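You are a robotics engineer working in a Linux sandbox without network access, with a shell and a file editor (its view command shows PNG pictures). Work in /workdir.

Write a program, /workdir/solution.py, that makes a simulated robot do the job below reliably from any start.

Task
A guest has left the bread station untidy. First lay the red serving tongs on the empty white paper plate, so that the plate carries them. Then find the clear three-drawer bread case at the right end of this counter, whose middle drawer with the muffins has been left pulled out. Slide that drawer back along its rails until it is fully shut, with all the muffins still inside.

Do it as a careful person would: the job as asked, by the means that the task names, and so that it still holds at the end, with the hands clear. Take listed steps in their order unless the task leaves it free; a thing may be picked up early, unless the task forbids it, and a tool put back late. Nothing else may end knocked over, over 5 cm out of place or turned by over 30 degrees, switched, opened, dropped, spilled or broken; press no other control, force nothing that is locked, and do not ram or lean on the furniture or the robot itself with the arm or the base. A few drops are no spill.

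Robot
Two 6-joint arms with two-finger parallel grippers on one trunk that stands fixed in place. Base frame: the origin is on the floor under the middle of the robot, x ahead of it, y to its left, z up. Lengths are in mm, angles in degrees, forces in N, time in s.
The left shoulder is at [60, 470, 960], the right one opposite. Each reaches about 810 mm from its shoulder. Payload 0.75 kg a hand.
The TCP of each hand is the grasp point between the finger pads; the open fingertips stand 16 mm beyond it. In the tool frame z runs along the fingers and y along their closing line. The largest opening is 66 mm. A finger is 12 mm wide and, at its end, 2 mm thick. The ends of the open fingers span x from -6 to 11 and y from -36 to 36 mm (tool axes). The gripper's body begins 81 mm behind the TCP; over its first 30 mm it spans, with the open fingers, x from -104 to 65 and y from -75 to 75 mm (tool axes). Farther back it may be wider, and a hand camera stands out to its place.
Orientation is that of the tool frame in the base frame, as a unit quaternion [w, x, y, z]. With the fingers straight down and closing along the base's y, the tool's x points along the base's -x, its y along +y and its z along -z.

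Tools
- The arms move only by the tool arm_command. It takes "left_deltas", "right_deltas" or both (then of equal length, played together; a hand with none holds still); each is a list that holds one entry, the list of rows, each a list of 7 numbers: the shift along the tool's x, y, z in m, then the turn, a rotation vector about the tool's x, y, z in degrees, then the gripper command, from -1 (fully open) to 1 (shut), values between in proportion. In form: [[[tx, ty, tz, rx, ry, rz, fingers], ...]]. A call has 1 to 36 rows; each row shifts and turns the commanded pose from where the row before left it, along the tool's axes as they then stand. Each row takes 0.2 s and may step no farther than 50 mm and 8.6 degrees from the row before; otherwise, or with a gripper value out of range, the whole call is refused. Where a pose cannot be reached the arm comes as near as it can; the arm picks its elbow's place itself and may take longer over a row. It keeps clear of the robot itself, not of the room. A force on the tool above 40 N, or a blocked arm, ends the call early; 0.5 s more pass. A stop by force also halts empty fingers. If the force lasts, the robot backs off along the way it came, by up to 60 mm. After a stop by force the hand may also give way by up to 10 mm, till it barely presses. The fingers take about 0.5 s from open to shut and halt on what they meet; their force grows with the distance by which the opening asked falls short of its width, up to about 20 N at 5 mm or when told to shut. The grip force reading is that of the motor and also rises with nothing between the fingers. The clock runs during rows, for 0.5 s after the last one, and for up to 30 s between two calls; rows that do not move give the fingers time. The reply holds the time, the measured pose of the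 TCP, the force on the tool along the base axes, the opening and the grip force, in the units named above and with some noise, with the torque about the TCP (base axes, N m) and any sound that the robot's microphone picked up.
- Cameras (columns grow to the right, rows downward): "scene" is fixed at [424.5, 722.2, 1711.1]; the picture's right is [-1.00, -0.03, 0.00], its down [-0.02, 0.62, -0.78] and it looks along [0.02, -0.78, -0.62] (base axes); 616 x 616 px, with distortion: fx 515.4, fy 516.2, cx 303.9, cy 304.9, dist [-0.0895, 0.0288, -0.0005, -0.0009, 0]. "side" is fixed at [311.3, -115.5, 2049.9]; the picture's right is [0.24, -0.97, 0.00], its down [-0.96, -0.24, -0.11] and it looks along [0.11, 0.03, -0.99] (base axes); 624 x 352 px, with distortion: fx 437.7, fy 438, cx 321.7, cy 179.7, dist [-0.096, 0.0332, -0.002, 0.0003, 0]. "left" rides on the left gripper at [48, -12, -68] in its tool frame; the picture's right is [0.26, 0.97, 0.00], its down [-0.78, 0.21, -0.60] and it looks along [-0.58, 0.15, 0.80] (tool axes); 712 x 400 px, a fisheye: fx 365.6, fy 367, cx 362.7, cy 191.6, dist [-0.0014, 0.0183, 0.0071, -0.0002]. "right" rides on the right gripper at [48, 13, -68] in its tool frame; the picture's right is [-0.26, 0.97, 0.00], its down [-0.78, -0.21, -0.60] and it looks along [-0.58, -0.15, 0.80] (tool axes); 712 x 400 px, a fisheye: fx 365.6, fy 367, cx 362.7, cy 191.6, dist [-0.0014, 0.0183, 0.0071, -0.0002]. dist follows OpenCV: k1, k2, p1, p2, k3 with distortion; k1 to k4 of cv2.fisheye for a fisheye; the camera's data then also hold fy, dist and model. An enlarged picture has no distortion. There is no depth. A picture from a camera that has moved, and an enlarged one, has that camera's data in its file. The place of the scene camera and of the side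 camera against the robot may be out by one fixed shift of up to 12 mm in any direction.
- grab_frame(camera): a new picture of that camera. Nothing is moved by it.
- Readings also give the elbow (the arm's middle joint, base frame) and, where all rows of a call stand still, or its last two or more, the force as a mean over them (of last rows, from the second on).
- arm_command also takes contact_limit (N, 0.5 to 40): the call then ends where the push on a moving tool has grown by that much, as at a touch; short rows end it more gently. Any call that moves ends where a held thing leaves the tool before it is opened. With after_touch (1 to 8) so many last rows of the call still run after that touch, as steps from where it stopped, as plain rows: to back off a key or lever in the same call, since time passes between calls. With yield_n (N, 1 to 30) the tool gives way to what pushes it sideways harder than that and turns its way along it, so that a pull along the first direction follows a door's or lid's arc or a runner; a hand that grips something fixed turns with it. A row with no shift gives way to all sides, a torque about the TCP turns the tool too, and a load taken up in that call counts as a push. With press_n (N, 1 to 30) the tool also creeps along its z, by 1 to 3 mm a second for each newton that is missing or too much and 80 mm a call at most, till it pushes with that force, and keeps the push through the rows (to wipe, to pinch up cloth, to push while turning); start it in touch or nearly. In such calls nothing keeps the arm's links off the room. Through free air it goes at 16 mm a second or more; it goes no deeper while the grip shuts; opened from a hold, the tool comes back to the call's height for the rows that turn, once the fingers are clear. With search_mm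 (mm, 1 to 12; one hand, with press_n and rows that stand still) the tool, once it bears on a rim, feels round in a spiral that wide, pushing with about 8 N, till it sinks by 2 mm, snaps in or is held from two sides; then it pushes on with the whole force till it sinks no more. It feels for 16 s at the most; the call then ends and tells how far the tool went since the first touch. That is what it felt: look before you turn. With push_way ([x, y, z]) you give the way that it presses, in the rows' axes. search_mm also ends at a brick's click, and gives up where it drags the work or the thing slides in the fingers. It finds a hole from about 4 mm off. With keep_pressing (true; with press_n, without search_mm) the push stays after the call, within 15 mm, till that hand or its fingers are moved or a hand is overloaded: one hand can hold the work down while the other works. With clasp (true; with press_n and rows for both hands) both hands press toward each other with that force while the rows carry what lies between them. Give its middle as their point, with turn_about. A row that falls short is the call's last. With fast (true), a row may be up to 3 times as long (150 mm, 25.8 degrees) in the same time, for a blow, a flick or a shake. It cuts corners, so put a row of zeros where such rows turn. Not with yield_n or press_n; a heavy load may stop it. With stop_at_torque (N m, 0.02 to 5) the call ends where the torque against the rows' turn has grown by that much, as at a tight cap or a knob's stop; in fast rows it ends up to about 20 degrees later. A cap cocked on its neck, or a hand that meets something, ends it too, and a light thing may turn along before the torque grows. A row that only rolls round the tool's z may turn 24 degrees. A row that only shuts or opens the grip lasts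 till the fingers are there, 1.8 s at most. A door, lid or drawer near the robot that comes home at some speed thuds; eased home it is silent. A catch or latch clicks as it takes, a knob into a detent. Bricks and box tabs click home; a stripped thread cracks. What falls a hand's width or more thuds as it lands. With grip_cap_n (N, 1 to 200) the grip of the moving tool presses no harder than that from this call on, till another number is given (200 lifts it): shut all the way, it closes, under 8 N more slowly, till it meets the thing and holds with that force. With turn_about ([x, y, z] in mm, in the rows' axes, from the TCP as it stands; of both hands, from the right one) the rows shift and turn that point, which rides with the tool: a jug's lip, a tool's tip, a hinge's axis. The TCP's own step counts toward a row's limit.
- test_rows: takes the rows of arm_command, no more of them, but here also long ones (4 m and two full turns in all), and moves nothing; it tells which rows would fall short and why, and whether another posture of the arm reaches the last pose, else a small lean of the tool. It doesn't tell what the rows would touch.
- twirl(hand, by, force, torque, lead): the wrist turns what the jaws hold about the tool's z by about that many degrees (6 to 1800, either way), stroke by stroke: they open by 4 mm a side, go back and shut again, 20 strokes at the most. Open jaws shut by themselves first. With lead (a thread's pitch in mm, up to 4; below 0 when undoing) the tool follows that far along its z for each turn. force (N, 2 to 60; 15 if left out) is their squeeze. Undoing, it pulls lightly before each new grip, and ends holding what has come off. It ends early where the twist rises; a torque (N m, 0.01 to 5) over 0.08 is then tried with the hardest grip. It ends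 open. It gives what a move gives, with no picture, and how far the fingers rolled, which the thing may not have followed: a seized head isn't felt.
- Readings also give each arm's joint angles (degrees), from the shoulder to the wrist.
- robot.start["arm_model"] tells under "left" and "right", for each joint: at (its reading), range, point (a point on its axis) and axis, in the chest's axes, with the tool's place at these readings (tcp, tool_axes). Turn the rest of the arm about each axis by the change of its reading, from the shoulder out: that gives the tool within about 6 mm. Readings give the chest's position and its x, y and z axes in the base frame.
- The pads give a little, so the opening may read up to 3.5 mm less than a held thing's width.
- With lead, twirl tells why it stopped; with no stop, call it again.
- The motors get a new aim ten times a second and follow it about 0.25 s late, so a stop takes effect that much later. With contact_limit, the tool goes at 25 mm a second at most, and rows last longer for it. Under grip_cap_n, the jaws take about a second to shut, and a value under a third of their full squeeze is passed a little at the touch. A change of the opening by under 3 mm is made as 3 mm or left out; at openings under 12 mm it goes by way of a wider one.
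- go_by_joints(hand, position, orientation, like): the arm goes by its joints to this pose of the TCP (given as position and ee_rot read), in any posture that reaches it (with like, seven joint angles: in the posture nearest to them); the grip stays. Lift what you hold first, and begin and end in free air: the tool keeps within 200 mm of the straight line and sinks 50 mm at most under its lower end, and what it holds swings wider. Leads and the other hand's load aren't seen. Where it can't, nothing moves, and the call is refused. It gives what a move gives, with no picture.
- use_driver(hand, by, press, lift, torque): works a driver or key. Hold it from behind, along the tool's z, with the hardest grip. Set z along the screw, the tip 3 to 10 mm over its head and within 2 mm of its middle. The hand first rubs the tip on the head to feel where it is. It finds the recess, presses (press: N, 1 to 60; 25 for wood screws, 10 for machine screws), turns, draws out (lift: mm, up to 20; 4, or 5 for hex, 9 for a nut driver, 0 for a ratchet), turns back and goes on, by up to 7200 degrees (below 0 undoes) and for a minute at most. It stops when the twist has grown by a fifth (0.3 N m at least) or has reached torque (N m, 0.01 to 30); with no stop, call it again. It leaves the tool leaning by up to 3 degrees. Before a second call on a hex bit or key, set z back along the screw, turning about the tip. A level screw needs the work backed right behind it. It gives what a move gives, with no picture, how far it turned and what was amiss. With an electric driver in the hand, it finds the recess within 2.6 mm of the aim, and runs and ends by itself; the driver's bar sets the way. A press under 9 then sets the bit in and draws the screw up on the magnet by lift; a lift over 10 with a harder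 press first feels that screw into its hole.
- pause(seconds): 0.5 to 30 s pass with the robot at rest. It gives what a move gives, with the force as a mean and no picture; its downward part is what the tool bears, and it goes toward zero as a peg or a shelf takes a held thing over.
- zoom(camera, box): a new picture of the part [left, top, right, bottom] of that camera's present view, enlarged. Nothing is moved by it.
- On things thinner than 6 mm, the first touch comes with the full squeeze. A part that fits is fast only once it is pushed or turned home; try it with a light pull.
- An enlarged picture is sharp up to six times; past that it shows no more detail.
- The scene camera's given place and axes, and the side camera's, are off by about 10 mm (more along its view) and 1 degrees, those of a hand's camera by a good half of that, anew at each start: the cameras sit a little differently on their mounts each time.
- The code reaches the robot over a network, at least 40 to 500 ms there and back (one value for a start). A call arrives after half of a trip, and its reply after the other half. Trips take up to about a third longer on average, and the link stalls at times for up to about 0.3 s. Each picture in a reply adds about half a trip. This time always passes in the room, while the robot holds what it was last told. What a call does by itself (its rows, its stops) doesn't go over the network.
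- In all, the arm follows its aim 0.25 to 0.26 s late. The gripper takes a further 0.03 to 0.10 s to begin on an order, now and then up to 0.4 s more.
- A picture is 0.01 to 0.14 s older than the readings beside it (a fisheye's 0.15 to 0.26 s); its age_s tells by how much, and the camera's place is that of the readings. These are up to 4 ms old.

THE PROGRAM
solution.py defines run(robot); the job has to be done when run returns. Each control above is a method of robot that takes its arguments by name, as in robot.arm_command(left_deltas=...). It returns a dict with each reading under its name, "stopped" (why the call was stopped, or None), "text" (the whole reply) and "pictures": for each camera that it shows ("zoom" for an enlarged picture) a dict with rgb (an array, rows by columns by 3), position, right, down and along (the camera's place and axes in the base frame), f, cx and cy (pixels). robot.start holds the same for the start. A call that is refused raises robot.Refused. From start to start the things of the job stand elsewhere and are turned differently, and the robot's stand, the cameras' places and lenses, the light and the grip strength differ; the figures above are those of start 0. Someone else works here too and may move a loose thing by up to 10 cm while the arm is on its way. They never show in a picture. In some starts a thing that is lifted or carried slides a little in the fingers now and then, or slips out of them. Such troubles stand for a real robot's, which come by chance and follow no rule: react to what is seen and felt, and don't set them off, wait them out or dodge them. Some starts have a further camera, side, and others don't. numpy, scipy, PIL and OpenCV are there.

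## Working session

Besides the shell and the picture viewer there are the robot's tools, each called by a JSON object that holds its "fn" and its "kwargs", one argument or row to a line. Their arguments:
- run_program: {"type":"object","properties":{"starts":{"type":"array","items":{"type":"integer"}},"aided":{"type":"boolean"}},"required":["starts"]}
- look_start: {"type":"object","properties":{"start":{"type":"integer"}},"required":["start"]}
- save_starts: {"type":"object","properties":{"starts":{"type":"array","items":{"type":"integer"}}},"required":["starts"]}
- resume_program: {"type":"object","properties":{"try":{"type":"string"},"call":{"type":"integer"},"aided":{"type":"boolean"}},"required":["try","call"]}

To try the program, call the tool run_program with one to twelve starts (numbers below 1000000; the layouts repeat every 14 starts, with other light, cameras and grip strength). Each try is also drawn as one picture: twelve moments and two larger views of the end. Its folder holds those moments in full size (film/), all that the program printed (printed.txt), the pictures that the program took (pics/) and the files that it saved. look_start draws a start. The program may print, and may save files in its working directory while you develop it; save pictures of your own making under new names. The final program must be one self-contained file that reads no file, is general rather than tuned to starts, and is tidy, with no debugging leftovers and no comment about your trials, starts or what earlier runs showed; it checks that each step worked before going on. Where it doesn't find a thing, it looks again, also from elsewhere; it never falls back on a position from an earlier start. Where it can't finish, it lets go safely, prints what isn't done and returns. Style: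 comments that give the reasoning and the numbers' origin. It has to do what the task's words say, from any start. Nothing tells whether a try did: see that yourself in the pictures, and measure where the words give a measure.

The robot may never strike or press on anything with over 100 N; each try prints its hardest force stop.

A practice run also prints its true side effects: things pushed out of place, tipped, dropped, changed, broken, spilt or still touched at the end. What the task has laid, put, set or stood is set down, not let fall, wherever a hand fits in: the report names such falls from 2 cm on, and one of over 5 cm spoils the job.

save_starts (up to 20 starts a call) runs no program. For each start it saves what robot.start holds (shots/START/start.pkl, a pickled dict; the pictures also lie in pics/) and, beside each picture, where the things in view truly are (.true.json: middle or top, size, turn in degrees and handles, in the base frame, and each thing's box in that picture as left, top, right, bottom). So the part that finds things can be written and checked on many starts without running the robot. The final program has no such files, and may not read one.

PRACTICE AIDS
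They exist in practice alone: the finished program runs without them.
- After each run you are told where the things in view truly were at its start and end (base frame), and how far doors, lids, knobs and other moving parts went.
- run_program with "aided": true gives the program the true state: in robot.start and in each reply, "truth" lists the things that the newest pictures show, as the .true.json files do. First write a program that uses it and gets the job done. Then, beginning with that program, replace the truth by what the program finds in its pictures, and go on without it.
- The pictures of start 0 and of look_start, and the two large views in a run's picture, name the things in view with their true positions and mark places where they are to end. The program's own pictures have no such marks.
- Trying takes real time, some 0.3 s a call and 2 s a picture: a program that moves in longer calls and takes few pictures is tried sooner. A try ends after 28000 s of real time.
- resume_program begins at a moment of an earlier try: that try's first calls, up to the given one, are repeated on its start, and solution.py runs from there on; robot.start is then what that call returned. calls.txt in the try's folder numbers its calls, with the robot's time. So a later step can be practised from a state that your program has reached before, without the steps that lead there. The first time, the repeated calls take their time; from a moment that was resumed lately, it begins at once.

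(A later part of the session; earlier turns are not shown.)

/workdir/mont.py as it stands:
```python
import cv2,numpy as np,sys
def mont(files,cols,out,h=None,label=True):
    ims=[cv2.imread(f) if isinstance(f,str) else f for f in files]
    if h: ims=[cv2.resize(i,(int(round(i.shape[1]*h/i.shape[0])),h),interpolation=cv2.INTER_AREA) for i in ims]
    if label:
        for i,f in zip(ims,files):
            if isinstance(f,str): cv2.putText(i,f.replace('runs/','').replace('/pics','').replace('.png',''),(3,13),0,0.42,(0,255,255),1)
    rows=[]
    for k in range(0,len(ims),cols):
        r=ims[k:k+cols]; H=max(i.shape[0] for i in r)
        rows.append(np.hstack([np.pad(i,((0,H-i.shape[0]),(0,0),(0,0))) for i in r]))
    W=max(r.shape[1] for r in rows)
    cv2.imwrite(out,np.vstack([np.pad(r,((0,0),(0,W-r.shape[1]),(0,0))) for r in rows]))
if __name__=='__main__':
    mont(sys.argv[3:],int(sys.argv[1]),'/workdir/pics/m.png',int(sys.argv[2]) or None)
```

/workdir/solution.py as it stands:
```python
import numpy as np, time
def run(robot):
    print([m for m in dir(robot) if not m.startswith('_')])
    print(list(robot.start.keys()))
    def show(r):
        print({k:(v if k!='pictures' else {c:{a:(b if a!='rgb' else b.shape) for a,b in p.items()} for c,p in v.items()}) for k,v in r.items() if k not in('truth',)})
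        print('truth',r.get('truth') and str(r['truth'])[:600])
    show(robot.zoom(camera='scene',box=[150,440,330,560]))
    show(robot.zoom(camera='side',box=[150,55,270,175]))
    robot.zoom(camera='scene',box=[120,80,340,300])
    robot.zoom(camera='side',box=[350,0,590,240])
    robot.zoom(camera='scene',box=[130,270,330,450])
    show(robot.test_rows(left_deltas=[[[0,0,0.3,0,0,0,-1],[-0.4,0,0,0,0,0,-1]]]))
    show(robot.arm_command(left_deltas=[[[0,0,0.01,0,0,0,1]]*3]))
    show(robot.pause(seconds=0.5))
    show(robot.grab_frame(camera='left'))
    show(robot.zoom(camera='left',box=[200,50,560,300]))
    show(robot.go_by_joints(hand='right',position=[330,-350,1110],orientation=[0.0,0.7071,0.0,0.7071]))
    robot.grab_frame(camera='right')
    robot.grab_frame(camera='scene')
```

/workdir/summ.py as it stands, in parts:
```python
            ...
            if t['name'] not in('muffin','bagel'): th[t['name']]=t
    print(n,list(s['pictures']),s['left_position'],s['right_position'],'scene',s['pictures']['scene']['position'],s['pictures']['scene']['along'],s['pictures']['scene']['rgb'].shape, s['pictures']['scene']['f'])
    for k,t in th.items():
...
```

View /workdir/pics/m.png

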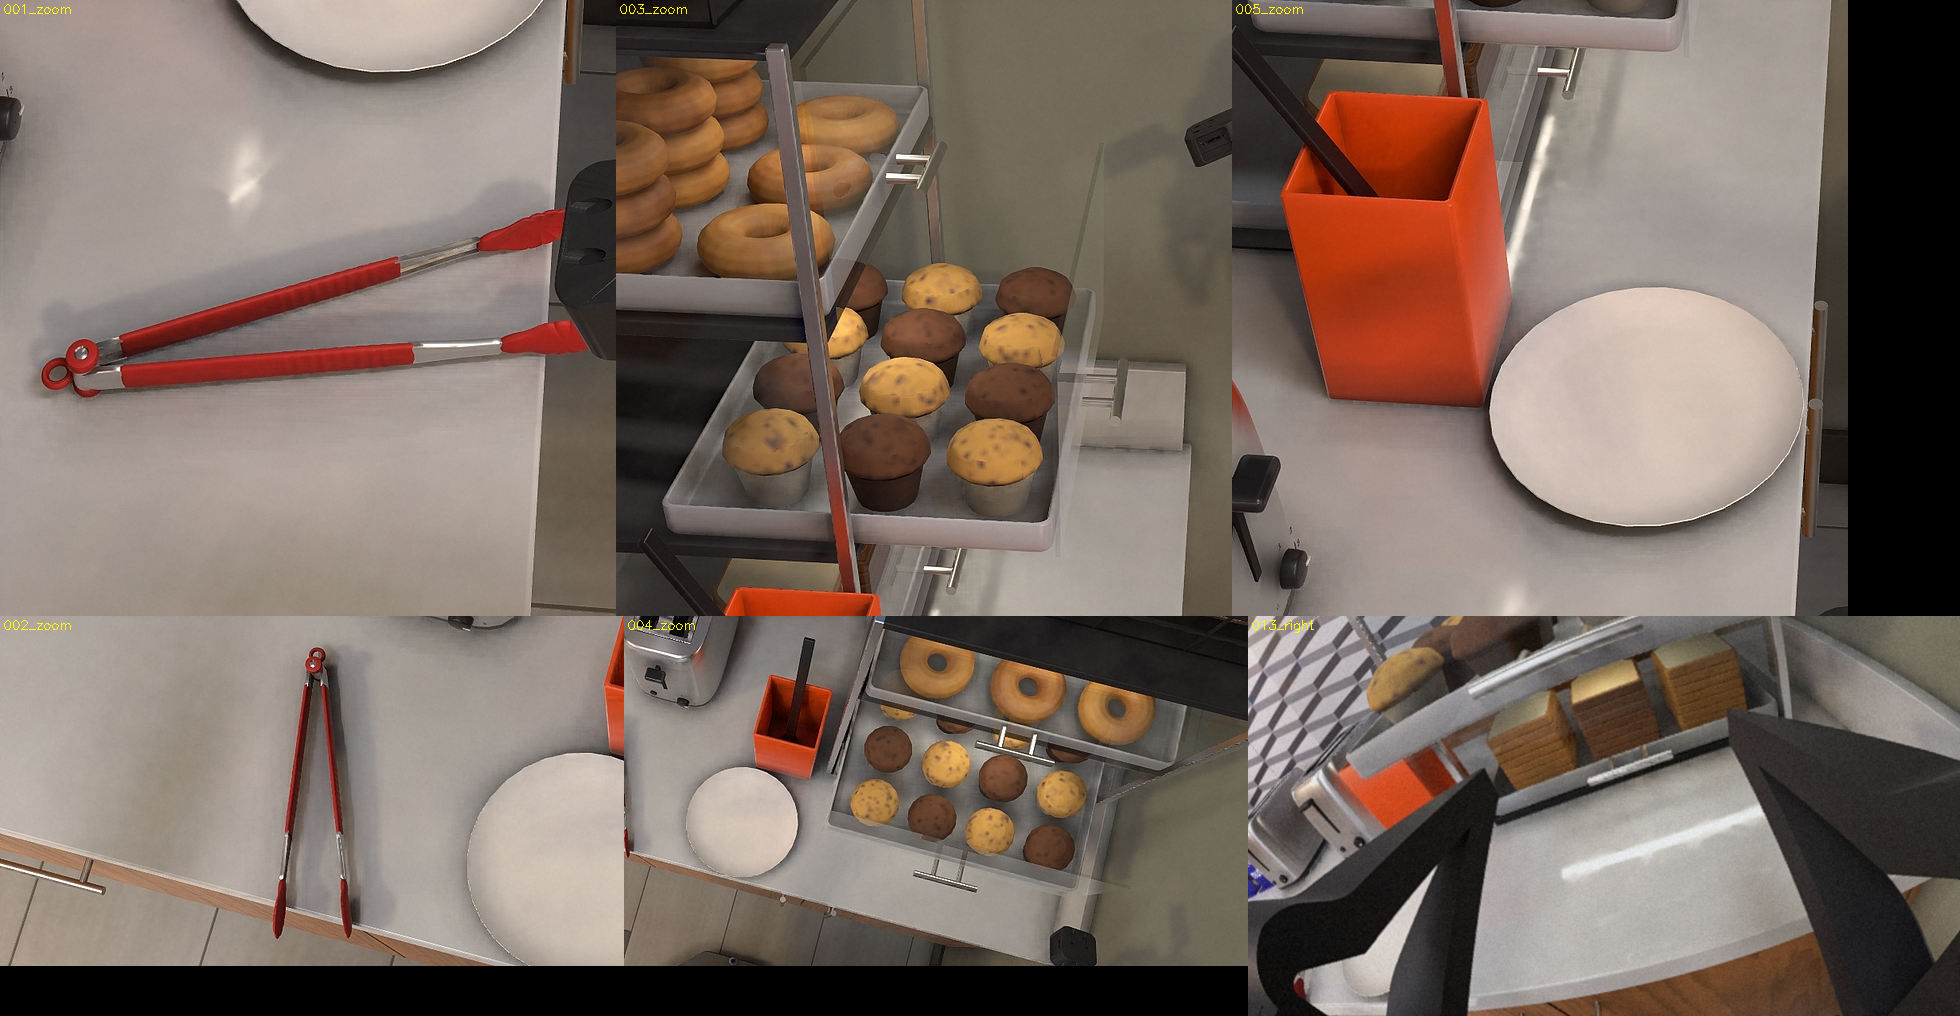

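```bash
cd /workdir; cat > dv.py <<'E'
import cv2,numpy as np,json,pickle,glob
def load(path):
    j=json.load(open(path.replace('.png','.json')))
    p={k:(np.array(v) if isinstance(v,list) else v) for k,v in j.items()}
    p['rgb']=cv2.imread(path)[:,:,::-1].copy(); return p
def start(n): return pickle.load(open(f'/workdir/shots/{n}/start.pkl','rb'))
def truth(n):
    th={'muffin':[],'bagel':[]}
    for f in glob.glob(f'/workdir/shots/{n}/pics/*.true.json'):
        for t in json.load(open(f))['things']:
            if t['name'] in('muffin','bagel'):
                if t['centre'] not in th[t['name']]: th[t['name']].append(t['centre'])
            else: th[t['name']]=t
    return th
E
cat > t1.py <<'E'
from dv import *
np.set_printoptions(precision=0,suppress=True,linewidth=200)
for n in range(14):
    t=truth(n); d=t['muffin drawer']; h=np.array(d['handles'][0]); c=np.array(d['centre'])
    a=np.radians(t['paper plate']['yaw']+90); R=np.array([[np.cos(a),np.sin(a)],[-np.sin(a),np.cos(a)]])
    f=lambda p:R@(np.array(p)[:2]-h[:2])
    g=t['roll tongs']
    print(n,'yaw',np.degrees(a).round(),'plate',f(t['paper plate']['centre']),'tongs',f(g['centre']),f(g['handles'][0]),(g['yaw']-np.degrees(a)).round(),'muf',np.array(sorted([tuple(f(m)) for m in t['muffin']],key=lambda p:(round(p[0]/90),p[1]))).ravel()[:16], 'bag',np.array([f(m) for m in t['bagel']]).ravel()[:6])
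p=load('runs/003_start0/pics/002_zoom.png')
def plane(p,uv,z):
    d=p['along']+(uv[0]-p['cx'])/p['f']*p['right']+(uv[1]-p['cy'])/p['f']*p['down']
    return p['position']+d*(z-p['position'][2])/d[2]
# orthographic top view, 0.4mm/px
def ortho(p,c,ax,z,w,h,s):
    X,Y=np.meshgrid((np.arange(w)-w/2)*s,(np.arange(h)-h/2)*s)
    P=np.stack([c[0]+X*ax[0]+Y*ax[1],c[1]+X*ax[1]-Y*ax[0],np.full(X.shape,z)],-1)-p['position']
    d=P@p['along']; u=P@p['right']/d*p['f']+p['cx']; v=P@p['down']/d*p['f']+p['cy']
    return cv2.remap(p['rgb'],u.astype('f4'),v.astype('f4'),cv2.INTER_CUBIC)[:,:,::-1].copy()
H=plane(p,(315,48),893); T=(plane(p,(277,321),880)+plane(p,(349,321),880))/2
print(H,T,np.degrees(np.arctan2(*(T-H)[1::-1])))
ax=(T-H)[:2]/np.linalg.norm((T-H)[:2])
a=ortho(p,H[:2]+ax*125,ax,880,1400,400,0.25)
p2=load('runs/003_start0/pics/001_zoom.png')
H2=plane(p2,(82,353),895); print(H2)
b=ortho(p2,H2[:2]+ax*125,ax,880,1400,500,0.25)
for im in (a,b):
    for k in range(-20,300,20):
        x=int(700+(k-125)*4); cv2.line(im,(x,0),(x,12),(255,0,0)); cv2.putText(im,str(k),(x-10,26),0,0.45,(255,0,0))
    for k in range(-40,50,10):
        y=int(im.shape[0]/2+k*4); cv2.line(im,(1388,y),(1400,y),(255,0,0))
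cv2.imwrite('pics/m.png',np.vstack([a,b]))
E
python3 t1.py
```

```text
0 yaw -1.0 plate [ 47. 350.] tongs [ 47. 597.] [ 73. 619.] -164.0 muf [  87. -139.   89.  -45.   88.   46.   88.  137.  175. -139.  177.  -46.  176.   44.  176.  137.] bag [ 247. -120.  246.   -2.]
1 yaw 4.0 plate [ 51. 350.] tongs [ 87. 554.] [ 62. 530.] 20.0 muf [  87. -139.   89.  -45.   88.   46.   90.  137.  176. -140.  177.  -46.  177.   44.  178.  137.] bag [ 247. -121.]
2 yaw -1.0 plate [ 47. 350.] tongs [ 71. 534.] [103. 546.] 175.0 muf [  88. -139.   90.  -45.   88.   47.   88.  138.  176. -139.  177.  -46.  176.   45.] bag []
3 yaw 0.0 plate [ 48. 350.] tongs [ 41. 677.] [  6. 684.] -36.0 muf [  87. -139.   89.  -45.   88.   46.   88.  137.  175. -139.  177.  -46.  176.   44.  176.  137.] bag [ 247. -120.  246.   -2.]
4 yaw -2.0 plate [ 50. 350.] tongs [ 65. 630.] [ 60. 663.] -106.0 muf [  88. -140.   90.  -46.   88.   45.   89.  136.  176. -140.  177.  -47.  177.   43.  177.  136.] bag [ 247. -120.  246.   -2.]
5 yaw 3.0 plate [ 49. 350.] tongs [ 29. 638.] [ 28. 603.] 61.0 muf [  87. -140.   89.  -46.   88.   45.   89.  137.  175. -140.  177.  -47.  177.   44.  177.  137.] bag []
6 yaw 6.0 plate [ 47. 350.] tongs [ 93. 647.] [ 75. 618.] 34.0 muf [  88. -139.   89.  -46.   87.   46.   88.  137.  175. -139.  176.  -46.  176.   45.] bag []
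7 yaw -5.0 plate [ 46. 350.] tongs [ 48. 547.] [ 80. 562.] 179.0 muf [  89. -139.   89.  -44.   88.   47.   87.  138.  177. -138.  178.  -45.  176.   45.  176.  139.] bag [246.   0. 248. 122.]
8 yaw 0.0 plate [ 49. 349.] tongs [ 63. 563.] [ 98. 562.] 153.0 muf [  87. -140.   89.  -46.   88.   45.   89.  136.  175. -141.  176.  -47.  176.   43.  177.  136.] bag [ 246. -121.  246.   -3.]
9 yaw 0.0 plate [ 49. 350.] tongs [ 60. 629.] [ 26. 637.] -38.0 muf [  87. -139.   89.  -45.   88.   46.   89.  137.  175. -140.  176.  -47.  176.   44.  177.  137.] bag [ 247. -120.  246.   -3.]
10 yaw -6.0 plate [ 45. 350.] tongs [ 30. 605.] [ 63. 595.] 138.0 muf [  88. -139.   89.  -45.   88.   46.   87.  137.  176. -138.  177.  -46.  176.   46.  176.  138.] bag [ 248. -119.  245.   -0.]
11 yaw 4.0 plate [ 50. 349.] tongs [ 45. 595.] [ 36. 561.] 53.0 muf [  87. -139.   90.  -45.   88.   45.   90.  136.  176. -141.  177.  -47.  177.   44.  178.  136.] bag [ 247. -121.]
12 yaw 7.0 plate [ 47. 350.] tongs [ 90. 589.] [ 55. 595.] -33.0 muf [  88. -139.   89.  -45.   87.   46.   87.  137.  175. -138.  177.  -46.  176.   45.] bag []
13 yaw 0.0 plate [ 47. 350.] tongs [ 11. 622.] [  1. 655.] -98.0 muf [  88. -139.   89.  -45.   88.   46.   88.  137.  176. -139.  177.  -46.  176.   45.  176.  137.] bag [ 248. -119.]
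[658. 288. 893.] [404. 222. 880.] -165.54252440215237
[662. 279. 895.]
```

View /workdir/pics/m.png

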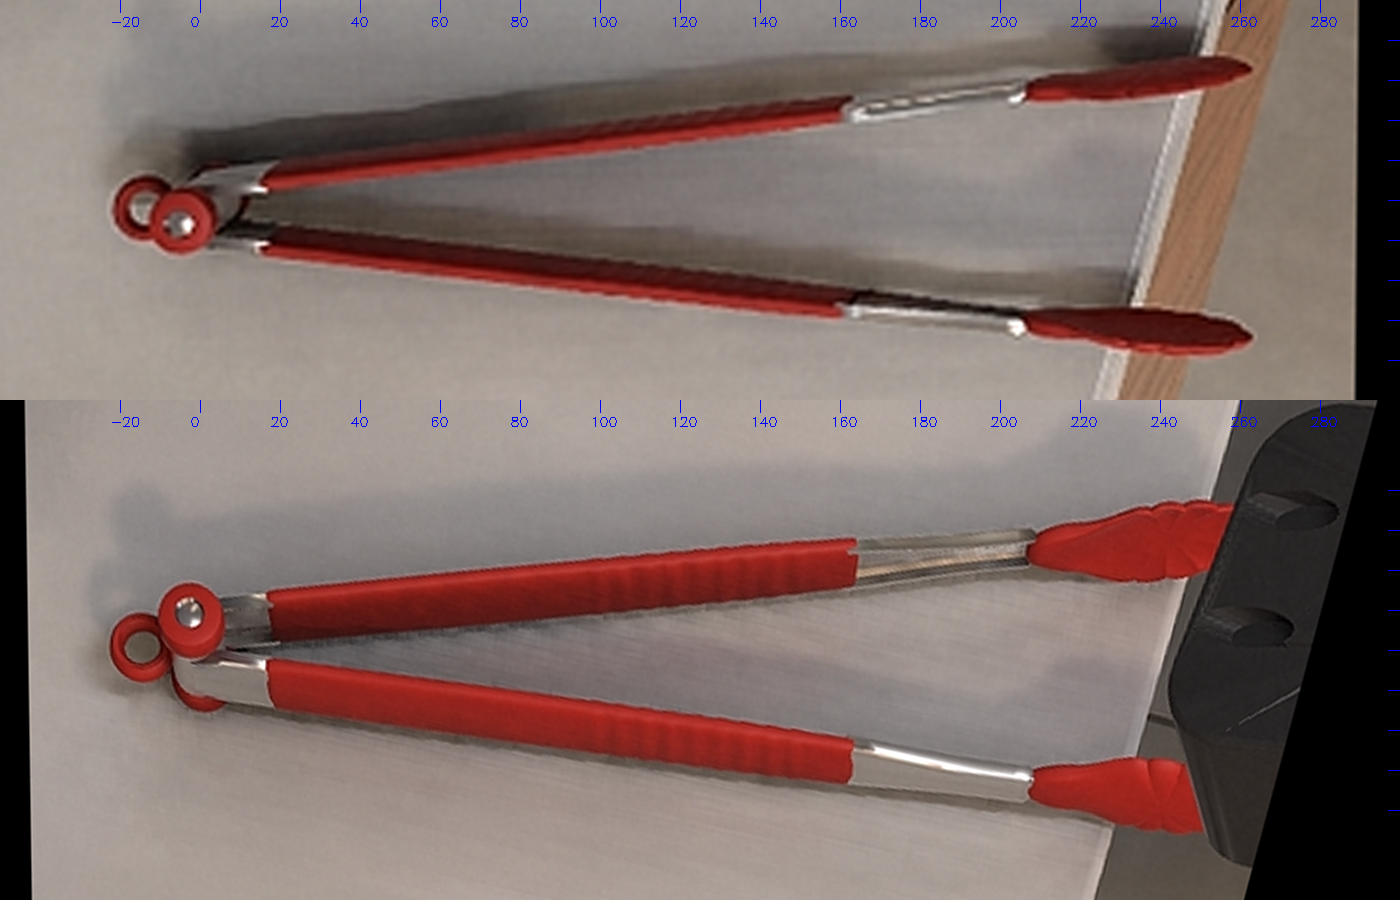

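```bash
cd /workdir; cat > base.py <<'E'
import numpy as np, pickle, cv2
from scipy.spatial.transform import Rotation as Rot, Slerp
np.set_printoptions(precision=1,suppress=True,linewidth=200)
Z=np.array([0,0,1.])
def q2m(q): return Rot.from_quat([q[1],q[2],q[3],q[0]]).as_matrix()
def m2q(R):
    q=Rot.from_matrix(R).as_quat(); return [float(q[3]),float(q[0]),float(q[1]),float(q[2])]
def tool(head,tilt,roll=0):
    return (Rot.from_euler('z',head,degrees=True)*Rot.from_euler('y',180-tilt,degrees=True)*Rot.from_euler('z',roll,degrees=True)).as_matrix()
LOG=[]
class Arm:
    def __init__(s,robot,side):
        s.robot=robot; s.side=side; s.g=-1; s.take(robot.start); s.cp=s.p.copy(); s.cR=s.R.copy()
    def take(s,r):
        k=s.side+'_'; s.p=np.array(r[k+'position']); s.R=q2m(r[k+'ee_rot']); s.F=np.array(r[k+'ft_force']); s.w=r[k+'gripper_width']; s.q=np.array(r[k+'joint angles']); s.r=r; s.gf=r[k+'grip_force']
    def rows(s,p,R,step,turn,hold):
        ang=np.degrees(Rot.from_matrix(s.cR.T@R).magnitude())
        n=max(1,int(np.ceil(max(np.linalg.norm(p-s.cp)/step,ang/turn))))
        sl=Slerp([0,1],Rot.from_matrix([s.cR,R])); out=[]; a,A=s.cp,s.cR
        for k in range(1,n+1):
            b=s.cp+(p-s.cp)*k/n; B=sl(k/n).as_matrix()
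            out.append([*map(float,A.T@(b-a)/1000),*map(float,Rot.from_matrix(A.T@B).as_rotvec(degrees=True)),float(s.g)]); a,A=b,B
        return out+[[0,0,0,0,0,0,float(s.g)]]*hold
    def go(s,p,R=None,step=30,turn=7,hold=0,tag='',**kw):
        p=np.array(p,float); R=s.cR if R is None else R
        rows=s.rows(p,R,step,turn,hold)
        for i in range(0,len(rows),36):
            r=s.robot.arm_command(**{s.side+'_deltas':[rows[i:i+36]]},**kw); s.take(r)
            if r['stopped']: break
        s.cp,s.cR=p,R
        s.say(tag)
        return r
    def say(s,tag):
        r=s.r
        extra=[l for l in r['text'].split('\n') if not l.startswith(('left_','right_','chest','time_s'))]
        print(tag,'t',r.get('time_s'),'cmd',s.cp,'err',s.p-s.cp,'rot',Rot.from_matrix(s.R@s.cR.T).as_rotvec(degrees=True),'F',s.F,'w',s.w,s.gf,'q',s.q[[0,1,3,4,5,6]],r['stopped'],extra)
    def pic(s,tag,cam=None,box=None):
        cam=cam or s.side
        r=s.robot.grab_frame(camera=cam) if box is None else s.robot.zoom(camera=cam,box=box)
        p=list(r['pictures'].values())[0]
        LOG.append(dict(tag=tag,cam=cam,pic=p,p=s.p.copy(),R=s.R.copy(),q=s.q.copy(),w=s.w,truth=r.get('truth') or s.r.get('truth')))
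        pickle.dump(LOG,open('log.pkl','wb'))
        return p
def thing(r,name): return [t for t in r['truth'] if t['name']==name][0]
E
cat > ex.py <<'E'
def run(robot):
    L=Arm(robot,'left')
    t=thing(robot.start,'roll tongs'); pl=np.array(thing(robot.start,'paper plate')['centre'])
    G=np.array(t['handles'][0]); h=(t['yaw']+180+180)%360-180
    for i in range(2): L.go(L.cp,hold=2,tag='zero')
    R=tool(h,0)
    L.go(G+[-120,0,200],R,hold=2,tag='look0'); L.pic('look0')
    for i in range(2): L.go(L.cp,hold=2,tag='zero')
    R=tool(h,35)
    for d in (150,100,60):
        L.go(G-R[:,2]*d,R,hold=2,tag=f'pre{d}'); L.pic(f'pre{d}')
    L.go(G+[0,0,35],R,hold=2,tag='above'); L.pic('above'); L.pic('above','scene',[130,380,380,600]); L.pic('above','side',[110,40,330,180])
    for z in (25,15,10,5,0,-5,-10,-15):
        L.go(G+[0,0,z],R,step=3,hold=1,tag=f'down{z}')
        if z==5: L.pic('down5')
    L.pic('down'); L.pic('down','scene',[160,440,300,560])
    L.go(L.cp+[0,0,5],R,step=3,hold=1,tag='up')
    L.go(L.cp+[0,0,5],R,step=3,hold=1,tag='up')
    L.go(L.cp+[0,0,5],R,step=3,hold=1,tag='up')
    L.g=1
    L.go(L.cp,hold=5,tag='grip'); L.pic('grip')
    L.go(L.cp+[0,0,45],R,step=10,hold=1,tag='lift'); L.pic('lift'); L.pic('lift','scene',[130,380,380,600])
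    print(thing(L.r,'roll tongs'))
    R2=tool(-60,35); hd=np.array([np.cos(np.radians(-60)),np.sin(np.radians(-60)),0])
    P=pl+hd*25; P[2]=L.cp[2]
    L.go(P,R2,step=15,turn=4,hold=2,tag='over'); L.pic('over'); L.pic('over','scene',[160,280,400,500]);L.pic('over','side',[200,40,420,200])
    print(thing(L.r,'roll tongs'))
    for k in range(8):
        L.go(L.cp-[0,0,5],step=3,hold=1,tag='lower')
        print(thing(L.r,'roll tongs'))
    L.pic('low')
    for g in (0.3,0,-0.3,-1):
        L.g=g; L.go(L.cp,hold=2,tag='open')
    L.go(L.cp+[0,0,80],step=15,hold=2,tag='away'); L.pic('away')
    L.go([300,470,1157],tool(0,0),hold=1,tag='home'); L.pic('end','scene',[160,320,360,470])
E
cat base.py ex.py > solution.py
```

```text
(no output)
```

{"fn": "run_program", "kwargs": {
  "starts": [0],
  "aided": true
}}

```text
start 0: the program ran to its end; ended at 65 s after 56 calls; force stops 0; side effects: none; picture: runs/004_start0/film.png
truly, at the start (base frame, mm): roll tongs middle [520.0, 246.0, 880.0], turned -165.0 degrees; paper plate middle [516.0, -1.0, 873.0], turned -91.0 degrees; muffin drawer middle [600.0, -353.0, 1096.0], slid to 150.0 (shut 0.0, open 230.0); muffin middle [548.0, -491.0, 1104.0], turned -13.0 degrees; muffin middle [551.0, -397.0, 1104.0], turned 11.0 degrees; muffin middle [552.0, -306.0, 1104.0], turned 176.0 degrees; muffin middle [636.0, -492.0, 1104.0], turned -116.0 degrees; muffin middle [639.0, -399.0, 1104.0], turned 85.0 degrees; muffin middle [553.0, -215.0, 1104.0], turned 133.0 degrees; muffin middle [640.0, -309.0, 1104.0], turned 72.0 degrees; bagel middle [708.0, -474.0, 1273.0]; muffin middle [641.0, -216.0, 1104.0], turned 47.0 degrees; muffin middle [726.0, -493.0, 1104.0], turned -87.0 degrees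; muffin middle [727.0, -401.0, 1104.0], turned 95.0 degrees; bagel middle [709.0, -356.0, 1273.0]
truly, at the end (base frame, mm): roll tongs middle [502.0, -9.0, 894.0], turned 115.0 degrees; paper plate middle [508.0, -5.0, 873.0], turned -89.0 degrees; muffin drawer middle [600.0, -353.0, 1096.0], slid to 150.0 (shut 0.0, open 230.0); muffin middle [548.0, -491.0, 1104.0], turned -13.0 degrees; muffin middle [551.0, -397.0, 1104.0], turned 11.0 degrees; muffin middle [552.0, -306.0, 1104.0], turned 176.0 degrees; muffin middle [636.0, -492.0, 1104.0], turned -116.0 degrees; muffin middle [639.0, -399.0, 1104.0], turned 85.0 degrees; muffin middle [553.0, -215.0, 1104.0], turned 133.0 degrees; muffin middle [640.0, -309.0, 1104.0], turned 72.0 degrees; bagel middle [708.0, -474.0, 1273.0]; muffin middle [641.0, -216.0, 1104.0], turned 47.0 degrees; muffin middle [726.0, -493.0, 1104.0], turned -87.0 degrees; muffin middle [727.0, -401.0, 1104.0], turned 95.0 degrees; bagel middle [709.0, -356.0, 1273.0]
truly, parts that move: muffin drawer slides from 0 (shut) to 230 (open) mm: 150 at the start, 150 to 150 on the way, 150 at the end; bagel toaster cancel button slides from 0 (shut) to 2 (open) mm: -0 at the start, -0 to -0 on the way, -0 at the end; bagel toaster browning dial turns from 0 (shut) to 250 (open) degrees: 100 at the start, 100 to 100 on the way, 100 at the end; bagel toaster lever slides from 0 (shut) to 76 (open) mm: -0 at the start, -0 to -0 on the way, -0 at the end; bread toaster browning dial turns from 0 (shut) to 250 (open) degrees: 100 at the start, 100 to 100 on the way, 100 at the end
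 t 48.2 cmd [528.5 -22.7 895. ] err [3.4 1.8 2.5] rot [ 0.9 -0.4  0.2] F [ 3.5 -1.9  6.3] w 12.1 17.9 q [ 43.7  52.   44.8  11.   50.2 -21. ] None ["left joints allow a turn about the tool's z of: [150.0, -190.0]"]
{'name': 'roll tongs', 'centre': [518.0, -3.0, 897.0], 'size': [269.0, 45.0, 30.0], 'yaw': 108.0, 'tilt': 6, 'foot_top_z': [878.0, 915.0], 'handles': [[542.0, -29.0, 898.0]]}
lower t 49.4 cmd [528.5 -22.7 890. ] err [3.6 1.4 3.4] rot [ 0.6 -0.6  0.3] F [10.7 -8.7  9.1] w 12.1 17.1 q [ 43.7  52.1  45.5  11.2  49.2 -21.3] None ["left joints allow a turn about the tool's z of: [150.0, -190.0]"]
{'name': 'roll tongs', 'centre': [519.0, -3.0, 894.0], 'size': [269.0, 45.0, 30.0], 'yaw': 108.0, 'tilt': 6, 'foot_top_z': [871.0, 917.0], 'handles': [[542.0, -29.0, 894.0]]}
lower t 50.8 cmd [528.5 -22.7 885. ] err [4.4 0.5 8.1] rot [ 0.2 -0.8  0.3] F [ 8.6 -7.1 10.5] w 12.1 17.2 q [ 43.7  52.1  45.7  11.4  48.4 -21.3] None ["left joints allow a turn about the tool's z of: [150.0, -190.0]"]
{'name': 'roll tongs', 'centre': [519.0, -4.0, 894.0], 'size': [269.0, 45.0, 30.0], 'yaw': 108.0, 'tilt': 6, 'foot_top_z': [872.0, 917.0], 'handles': [[543.0, -30.0, 894.0]]}
open t 53.1 cmd [528.5 -22.7 885. ] err [2.3 0.8 2.2] rot [ 0.2 -0.6  0.1] F [ 8.  -7.2  6.6] w 23.6 3.6 q [ 43.7  52.1  46.8  11.9  47.6 -21.9] None ["left joints allow a turn about the tool's z of: [150.0, -190.0]"]
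open t 54.5 cmd [528.5 -22.7 885. ] err [3.8 1.9 2.6] rot [ 0.2 -0.4  0.2] F [-4.5  5.   3.6] w 33.5 1.6 q [ 43.5  52.1  46.7  12.   47.7 -21.8] None ["left joints allow a turn about the tool's z of: [150.0, -190.0]"]
open t 56.0 cmd [528.5 -22.7 885. ] err [5.5 3.  2.7] rot [ 0.2 -0.5  0.4] F [-11.1  11.7   2.7] w 42.2 0.1 q [ 43.4  52.1  46.6  11.9  47.7 -21.8] None ["left joints allow a turn about the tool's z of: [150.0, -190.0]"]
open t 57.4 cmd [528.5 -22.7 885. ] err [7.3 4.6 4.3] rot [ 0.  -0.4  0.6] F [-10.6  11.9   2. ] w 65.7 0.0 q [ 43.1  52.1  46.4  12.2  48.  -21.9] None ["left joints allow a turn about the tool's z of: [150.0, -190.0]"]
away t 59.6 cmd [528.5 -22.7 965. ] err [  1.5   2.4 -22.8] rot [2.  1.1 0.2] F [-3.7  3.7 -5.1] w 66.0 0.1 q [ 43.7  53.   33.6   9.8  62.1 -18.5] None ["left joints allow a turn about the tool's z of: [150.0, -190.0]"]
home t 64.6 cmd [ 300.  470. 1157.] err [ 3.6 -0.6 -3.4] rot [-0.2  1.1 -0. ] F [ 3.  -1.2 -8.2] w 66.0 0.1 q [  0.  -18.5  91.    0.2 108.6   0. ] None ["left joints allow a turn about the tool's z of: [170.0, -170.0]"]
```

```bash
cd /workdir; sed -e 's/\["left joints.*//' -e "s/'size.*'yaw/yaw/" runs/004_start0/printed.txt | cut -c1-200 | head -36; ls runs/004_start0 runs/004_start0/pics | grep -v json | tr '\n' ' '; cd runs/004_start0/pics; python3 ../../../mont.py 3 340 $(ls *_left.png | tail -n +2)
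```

```text
zero t 1.3 cmd [ 300.1  469.8 1157.9] err [0. 0. 0.] rot [0. 0. 0.] F [-0.6  0.4 -1.7] w 66.0 0.0 q [  0.1 -19.3  90.9  -0.1 108.8   0.1] None 
zero t 2.5 cmd [ 300.1  469.8 1157.9] err [0. 0. 0.] rot [0. 0. 0.] F [-1.   0.2 -2. ] w 66.0 0.1 q [  0.1 -19.3  90.9  -0.1 108.8   0.1] None 
look0 t 5.3 cmd [ 427.  268. 1080.] err [-1.   1.8 -0.4] rot [ 0.2  0.  -0.1] F [-14.    8.8  -7.2] w 66.0 0.0 q [28.7 11.8 70.9 -0.1 97.4 43.6] None 
zero t 6.7 cmd [ 427.  268. 1080.] err [-1.   1.8 -0.4] rot [ 0.2  0.  -0.1] F [-14.6   8.8  -8.1] w 66.0 0.2 q [28.7 11.8 70.9 -0.1 97.4 43.6] None 
zero t 8.0 cmd [ 427.  268. 1080.] err [-1.   1.8 -0.4] rot [ 0.2  0.  -0.1] F [-14.2   8.4  -7.7] w 66.0 0.0 q [28.7 11.8 70.9 -0.1 97.4 43.6] None 
pre150 t 10.0 cmd [ 463.9  245.7 1002.9] err [ 2.1  0.2 -8.6] rot [1.1 1.  0.1] F [10.6 -8.5  2.4] w 66.0 0.0 q [ 40.8   9.2  97.7 -34.2  58.2  70.1] None 
pre100 t 11.6 cmd [491.6 253.2 961.9] err [ 0.  -1.2  4.7] rot [ 0.2 -0.3 -0.1] F [-0.2 -1.3  5.4] w 66.0 0.1 q [ 37.7  13.   98.4 -35.9  51.5  71.1] None 
pre60 t 13.2 cmd [513.8 259.1 929.1] err [-1.8  0.9  1.3] rot [ 0.5  0.3 -0.2] F [-9.5  5.7  2.1] w 66.0 0.0 q [ 35.2  18.   98.2 -37.5  46.7  72. ] None 
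above t 14.8 cmd [547. 268. 915.] err [-2.2  0.8  0.7] rot [0.6 0.3 0. ] F [-13.3   7.3   0.9] w 66.0 0.0 q [ 31.8  23.1  93.2 -36.8  45.   68.8] None 
down25 t 17.0 cmd [547. 268. 905.] err [ 0.7 -0.7  4.6] rot [ 0.2 -0.1  0. ] F [-1.5  0.   5.2] w 66.0 0.1 q [ 31.7  24.   93.2 -37.5  43.7  69.8] None 
down15 t 18.6 cmd [547. 268. 895.] err [ 1.2 -0.9  5.7] rot [ 0.2 -0.3 -0.1] F [ 1.7 -1.2  6.4] w 66.0 0.0 q [ 31.7  24.8  93.8 -38.6  42.5  71.2] None 
down10 t 19.8 cmd [547. 268. 890.] err [ 0.8 -0.9  5.6] rot [ 0.2 -0.2  0. ] F [ 1.7 -1.6  6.1] w 66.0 0.2 q [ 31.7  25.2  94.2 -39.1  41.9  72. ] None 
down5 t 21.0 cmd [547. 268. 885.] err [ 1.  -0.6  5.7] rot [ 0.3 -0.2 -0.1] F [ 1.4 -2.7  6.4] w 66.0 0.0 q [ 31.7  25.6  94.6 -39.7  41.2  72.7] None 
down0 t 22.4 cmd [547. 268. 880.] err [ 1.6 -1.1  6.1] rot [ 0.3 -0.2 -0.1] F [ 1.7 -1.8  6.1] w 66.0 0.1 q [ 31.7  26.2  94.6 -40.2  40.8  73.3] None 
down-5 t 23.6 cmd [547. 268. 875.] err [ 1.9 -1.3  7.2] rot [ 0.2 -0.4 -0.1] F [ 0.  -1.7  7.4] w 66.0 0.0 q [ 31.7  26.6  94.9 -40.7  40.1  74. ] None 
down-10 t 24.9 cmd [547. 268. 870.] err [ 2.2 -1.3 11.8] rot [-0.  -0.7 -0.1] F [-2.5 -0.9 11.4] w 65.4 0.0 q [ 31.7  26.6  95.2 -41.4  39.7  74.9] None 
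down-15 t 26.1 cmd [547. 268. 865.] err [ 3.4 -1.9 16.5] rot [-0.2 -1.3 -0.2] F [-5.3 -0.3 16.8] w 65.1 0.1 q [ 31.7  26.6  95.3 -42.1  39.2  75.6] None 
up t 27.7 cmd [547. 268. 870.] err [ 3.4 -1.9 11.4] rot [-0.2 -1.3 -0.2] F [-3.2  1.1 11.7] w 65.1 0.0 q [ 31.7  26.6  95.3 -42.1  39.2  75.6] None 
up t 28.9 cmd [547. 268. 875.] err [ 2.9 -1.5  6.5] rot [-0.2 -0.9  0.2] F [-5.   3.8  5.5] w 66.0 0.1 q [ 31.7  26.6  95.1 -41.5  39.5  75.2] None 
up t 30.1 cmd [547. 268. 880.] err [ 2.7 -1.3  1.8] rot [-0.3 -0.5  0.3] F [-0.8  1.5  1.4] w 66.0 0.0 q [ 31.7  26.6  94.9 -40.8  39.9  74.7] None 
grip t 32.7 cmd [547. 268. 880.] err [ 1.4 -0.1  0.8] rot [ 0.1 -0.2  0.2] F [-1.8  0.2  1.5] w 12.7 18.9 q [ 31.6  26.6  95.  -40.7  40.2  74.4] None 
lift t 34.9 cmd [547. 268. 925.] err [ -2.6   2.6 -23. ] rot [ 1.7  2.3 -0. ] F [  1.    0.1 -11.3] w 12.1 17.9 q [ 31.6  24.9  92.5 -35.8  45.7  67.4] None 
{'name': 'roll tongs', 'centre': [513.0, 257.0, 902.0], yaw': 180.0, 'tilt': 4, 'foot_top_z': [885.0, 919.0], 'handles': [[545.0, 271.0, 903.0]]}
over t 40.3 cmd [528.5 -22.7 925. ] err [ 1.9  3.5 -6.2] rot [1.2 0.1 0.3] F [-22.9  22.   -4.4] w 12.1 16.9 q [ 43.6  51.1  42.2  10.4  54.2 -19.9] None 
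{'name': 'roll tongs', 'centre': [517.0, -1.0, 918.0], yaw': 108.0, 'tilt': 6, 'foot_top_z': [901.0, 935.0], 'handles': [[541.0, -27.0, 919.0]]}
lower t 42.1 cmd [528.5 -22.7 920. ] err [ 2.1  3.2 -2.2] rot [1.1 0.  0.2] F [-4.6  5.   2.7] w 12.1 17.6 q [ 43.6  51.2  42.3  10.5  53.9 -20.1] None 
{'name': 'roll tongs', 'centre': [517.0, -1.0, 917.0], yaw': 108.0, 'tilt': 6, 'foot_top_z': [899.0, 934.0], 'handles': [[541.0, -27.0, 918.0]]}
lower t 43.3 cmd [528.5 -22.7 915. ] err [ 2.5  2.7 -0.4] rot [ 1.  -0.2  0.3] F [ 3.8 -2.3  4.8] w 12.1 17.3 q [ 43.6  51.1  43.1  10.6  52.9 -20.3] None 
{'name': 'roll tongs', 'centre': [518.0, -2.0, 914.0], yaw': 108.0, 'tilt': 6, 'foot_top_z': [895.0, 932.0], 'handles': [[541.0, -28.0, 915.0]]}
lower t 44.5 cmd [528.5 -22.7 910. ] err [2.7 2.5 0. ] rot [ 1.  -0.2  0.3] F [ 1.6 -1.1  3.7] w 12.1 16.9 q [ 43.7  51.4  43.5  10.7  52.2 -20.5] None 
{'name': 'roll tongs', 'centre': [518.0, -2.0, 909.0], yaw': 108.0, 'tilt': 6, 'foot_top_z': [891.0, 927.0], 'handles': [[541.0, -28.0, 911.0]]}
lower t 45.8 cmd [528.5 -22.7 905. ] err [2.8 2.3 0.8] rot [ 0.9 -0.3  0.3] F [ 3.5 -3.1  5.4] w 12.1 17.6 q [ 43.7  51.6  43.9  10.8  51.5 -20.6] None 
{'name': 'roll tongs', 'centre': [518.0, -2.0, 905.0], yaw': 108.0, 'tilt': 6, 'foot_top_z': [886.0, 923.0], 'handles': [[542.0, -28.0, 906.0]]}
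lower t 47.0 cmd [528.5 -22.7 900. ] err [3.  2.2 0.5] rot [ 1.  -0.2  0.2] F [ 3.4 -3.1  4.8] w 12.1 17.6 q [ 43.7  51.9  44.3  10.9  50.9 -20.8] None 
{'name': 'roll tongs', 'centre': [518.0, -2.0, 899.0], yaw': 108.0, 'tilt': 6, 'foot_top_z': [881.0, 918.0], 'handles': [[542.0, -28.0, 901.0]]}
lower t 48.2 cmd [528.5 -22.7 895. ] err [3.4 1.8 2.5] rot [ 0.9 -0.4  0.2] F [ 3.5 -1.9  6.3] w 12.1 17.9 q [ 43.7  52.   44.8  11.   50.2 -21. ] None 
runs/004_start0: calls.txt film film.png log.pkl pics printed.txt solution.py  runs/004_start0/pics: 000_left.png 000_right.png 000_scene.png 000_side.png 005_left.png 009_left.png 012_left.png 014_left.png 016_left.png 017_zoom.png 018_zoom.png 024_left.png 030_left.png 031_zoom.png 038_left.png 040_left.png 041_zoom.png 044_left.png 045_zoom.png 046_zoom.png 057_left.png 064_left.png 067_zoom.png 
```

View /workdir/pics/m.png

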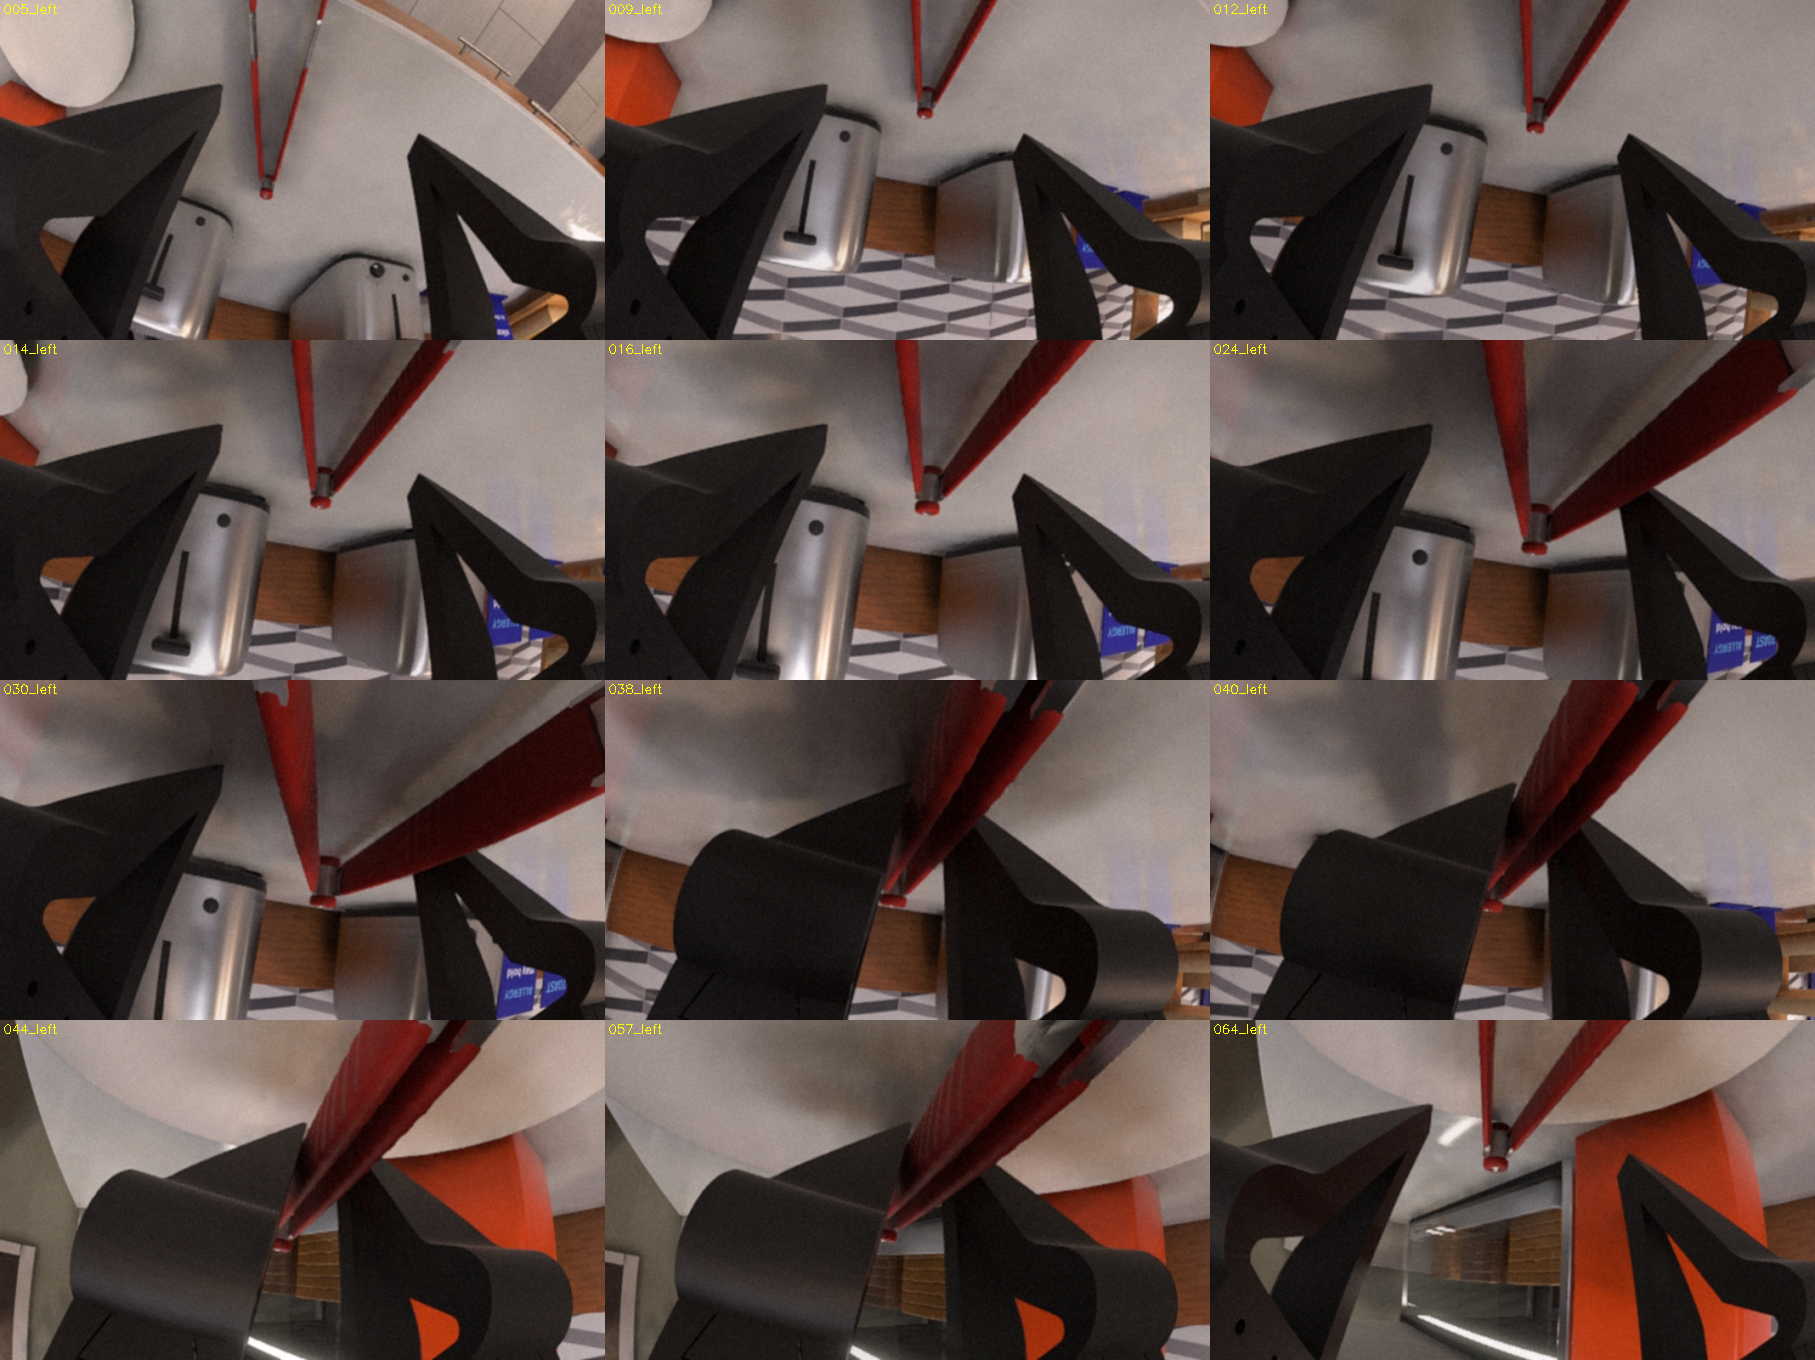

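```bash
cd /workdir/runs/004_start0/pics; python3 ../../../mont.py 3 480 017_zoom.png 031_zoom.png 041_zoom.png 045_zoom.png 046_zoom.png 067_zoom.png
```

```text
(no output)
```

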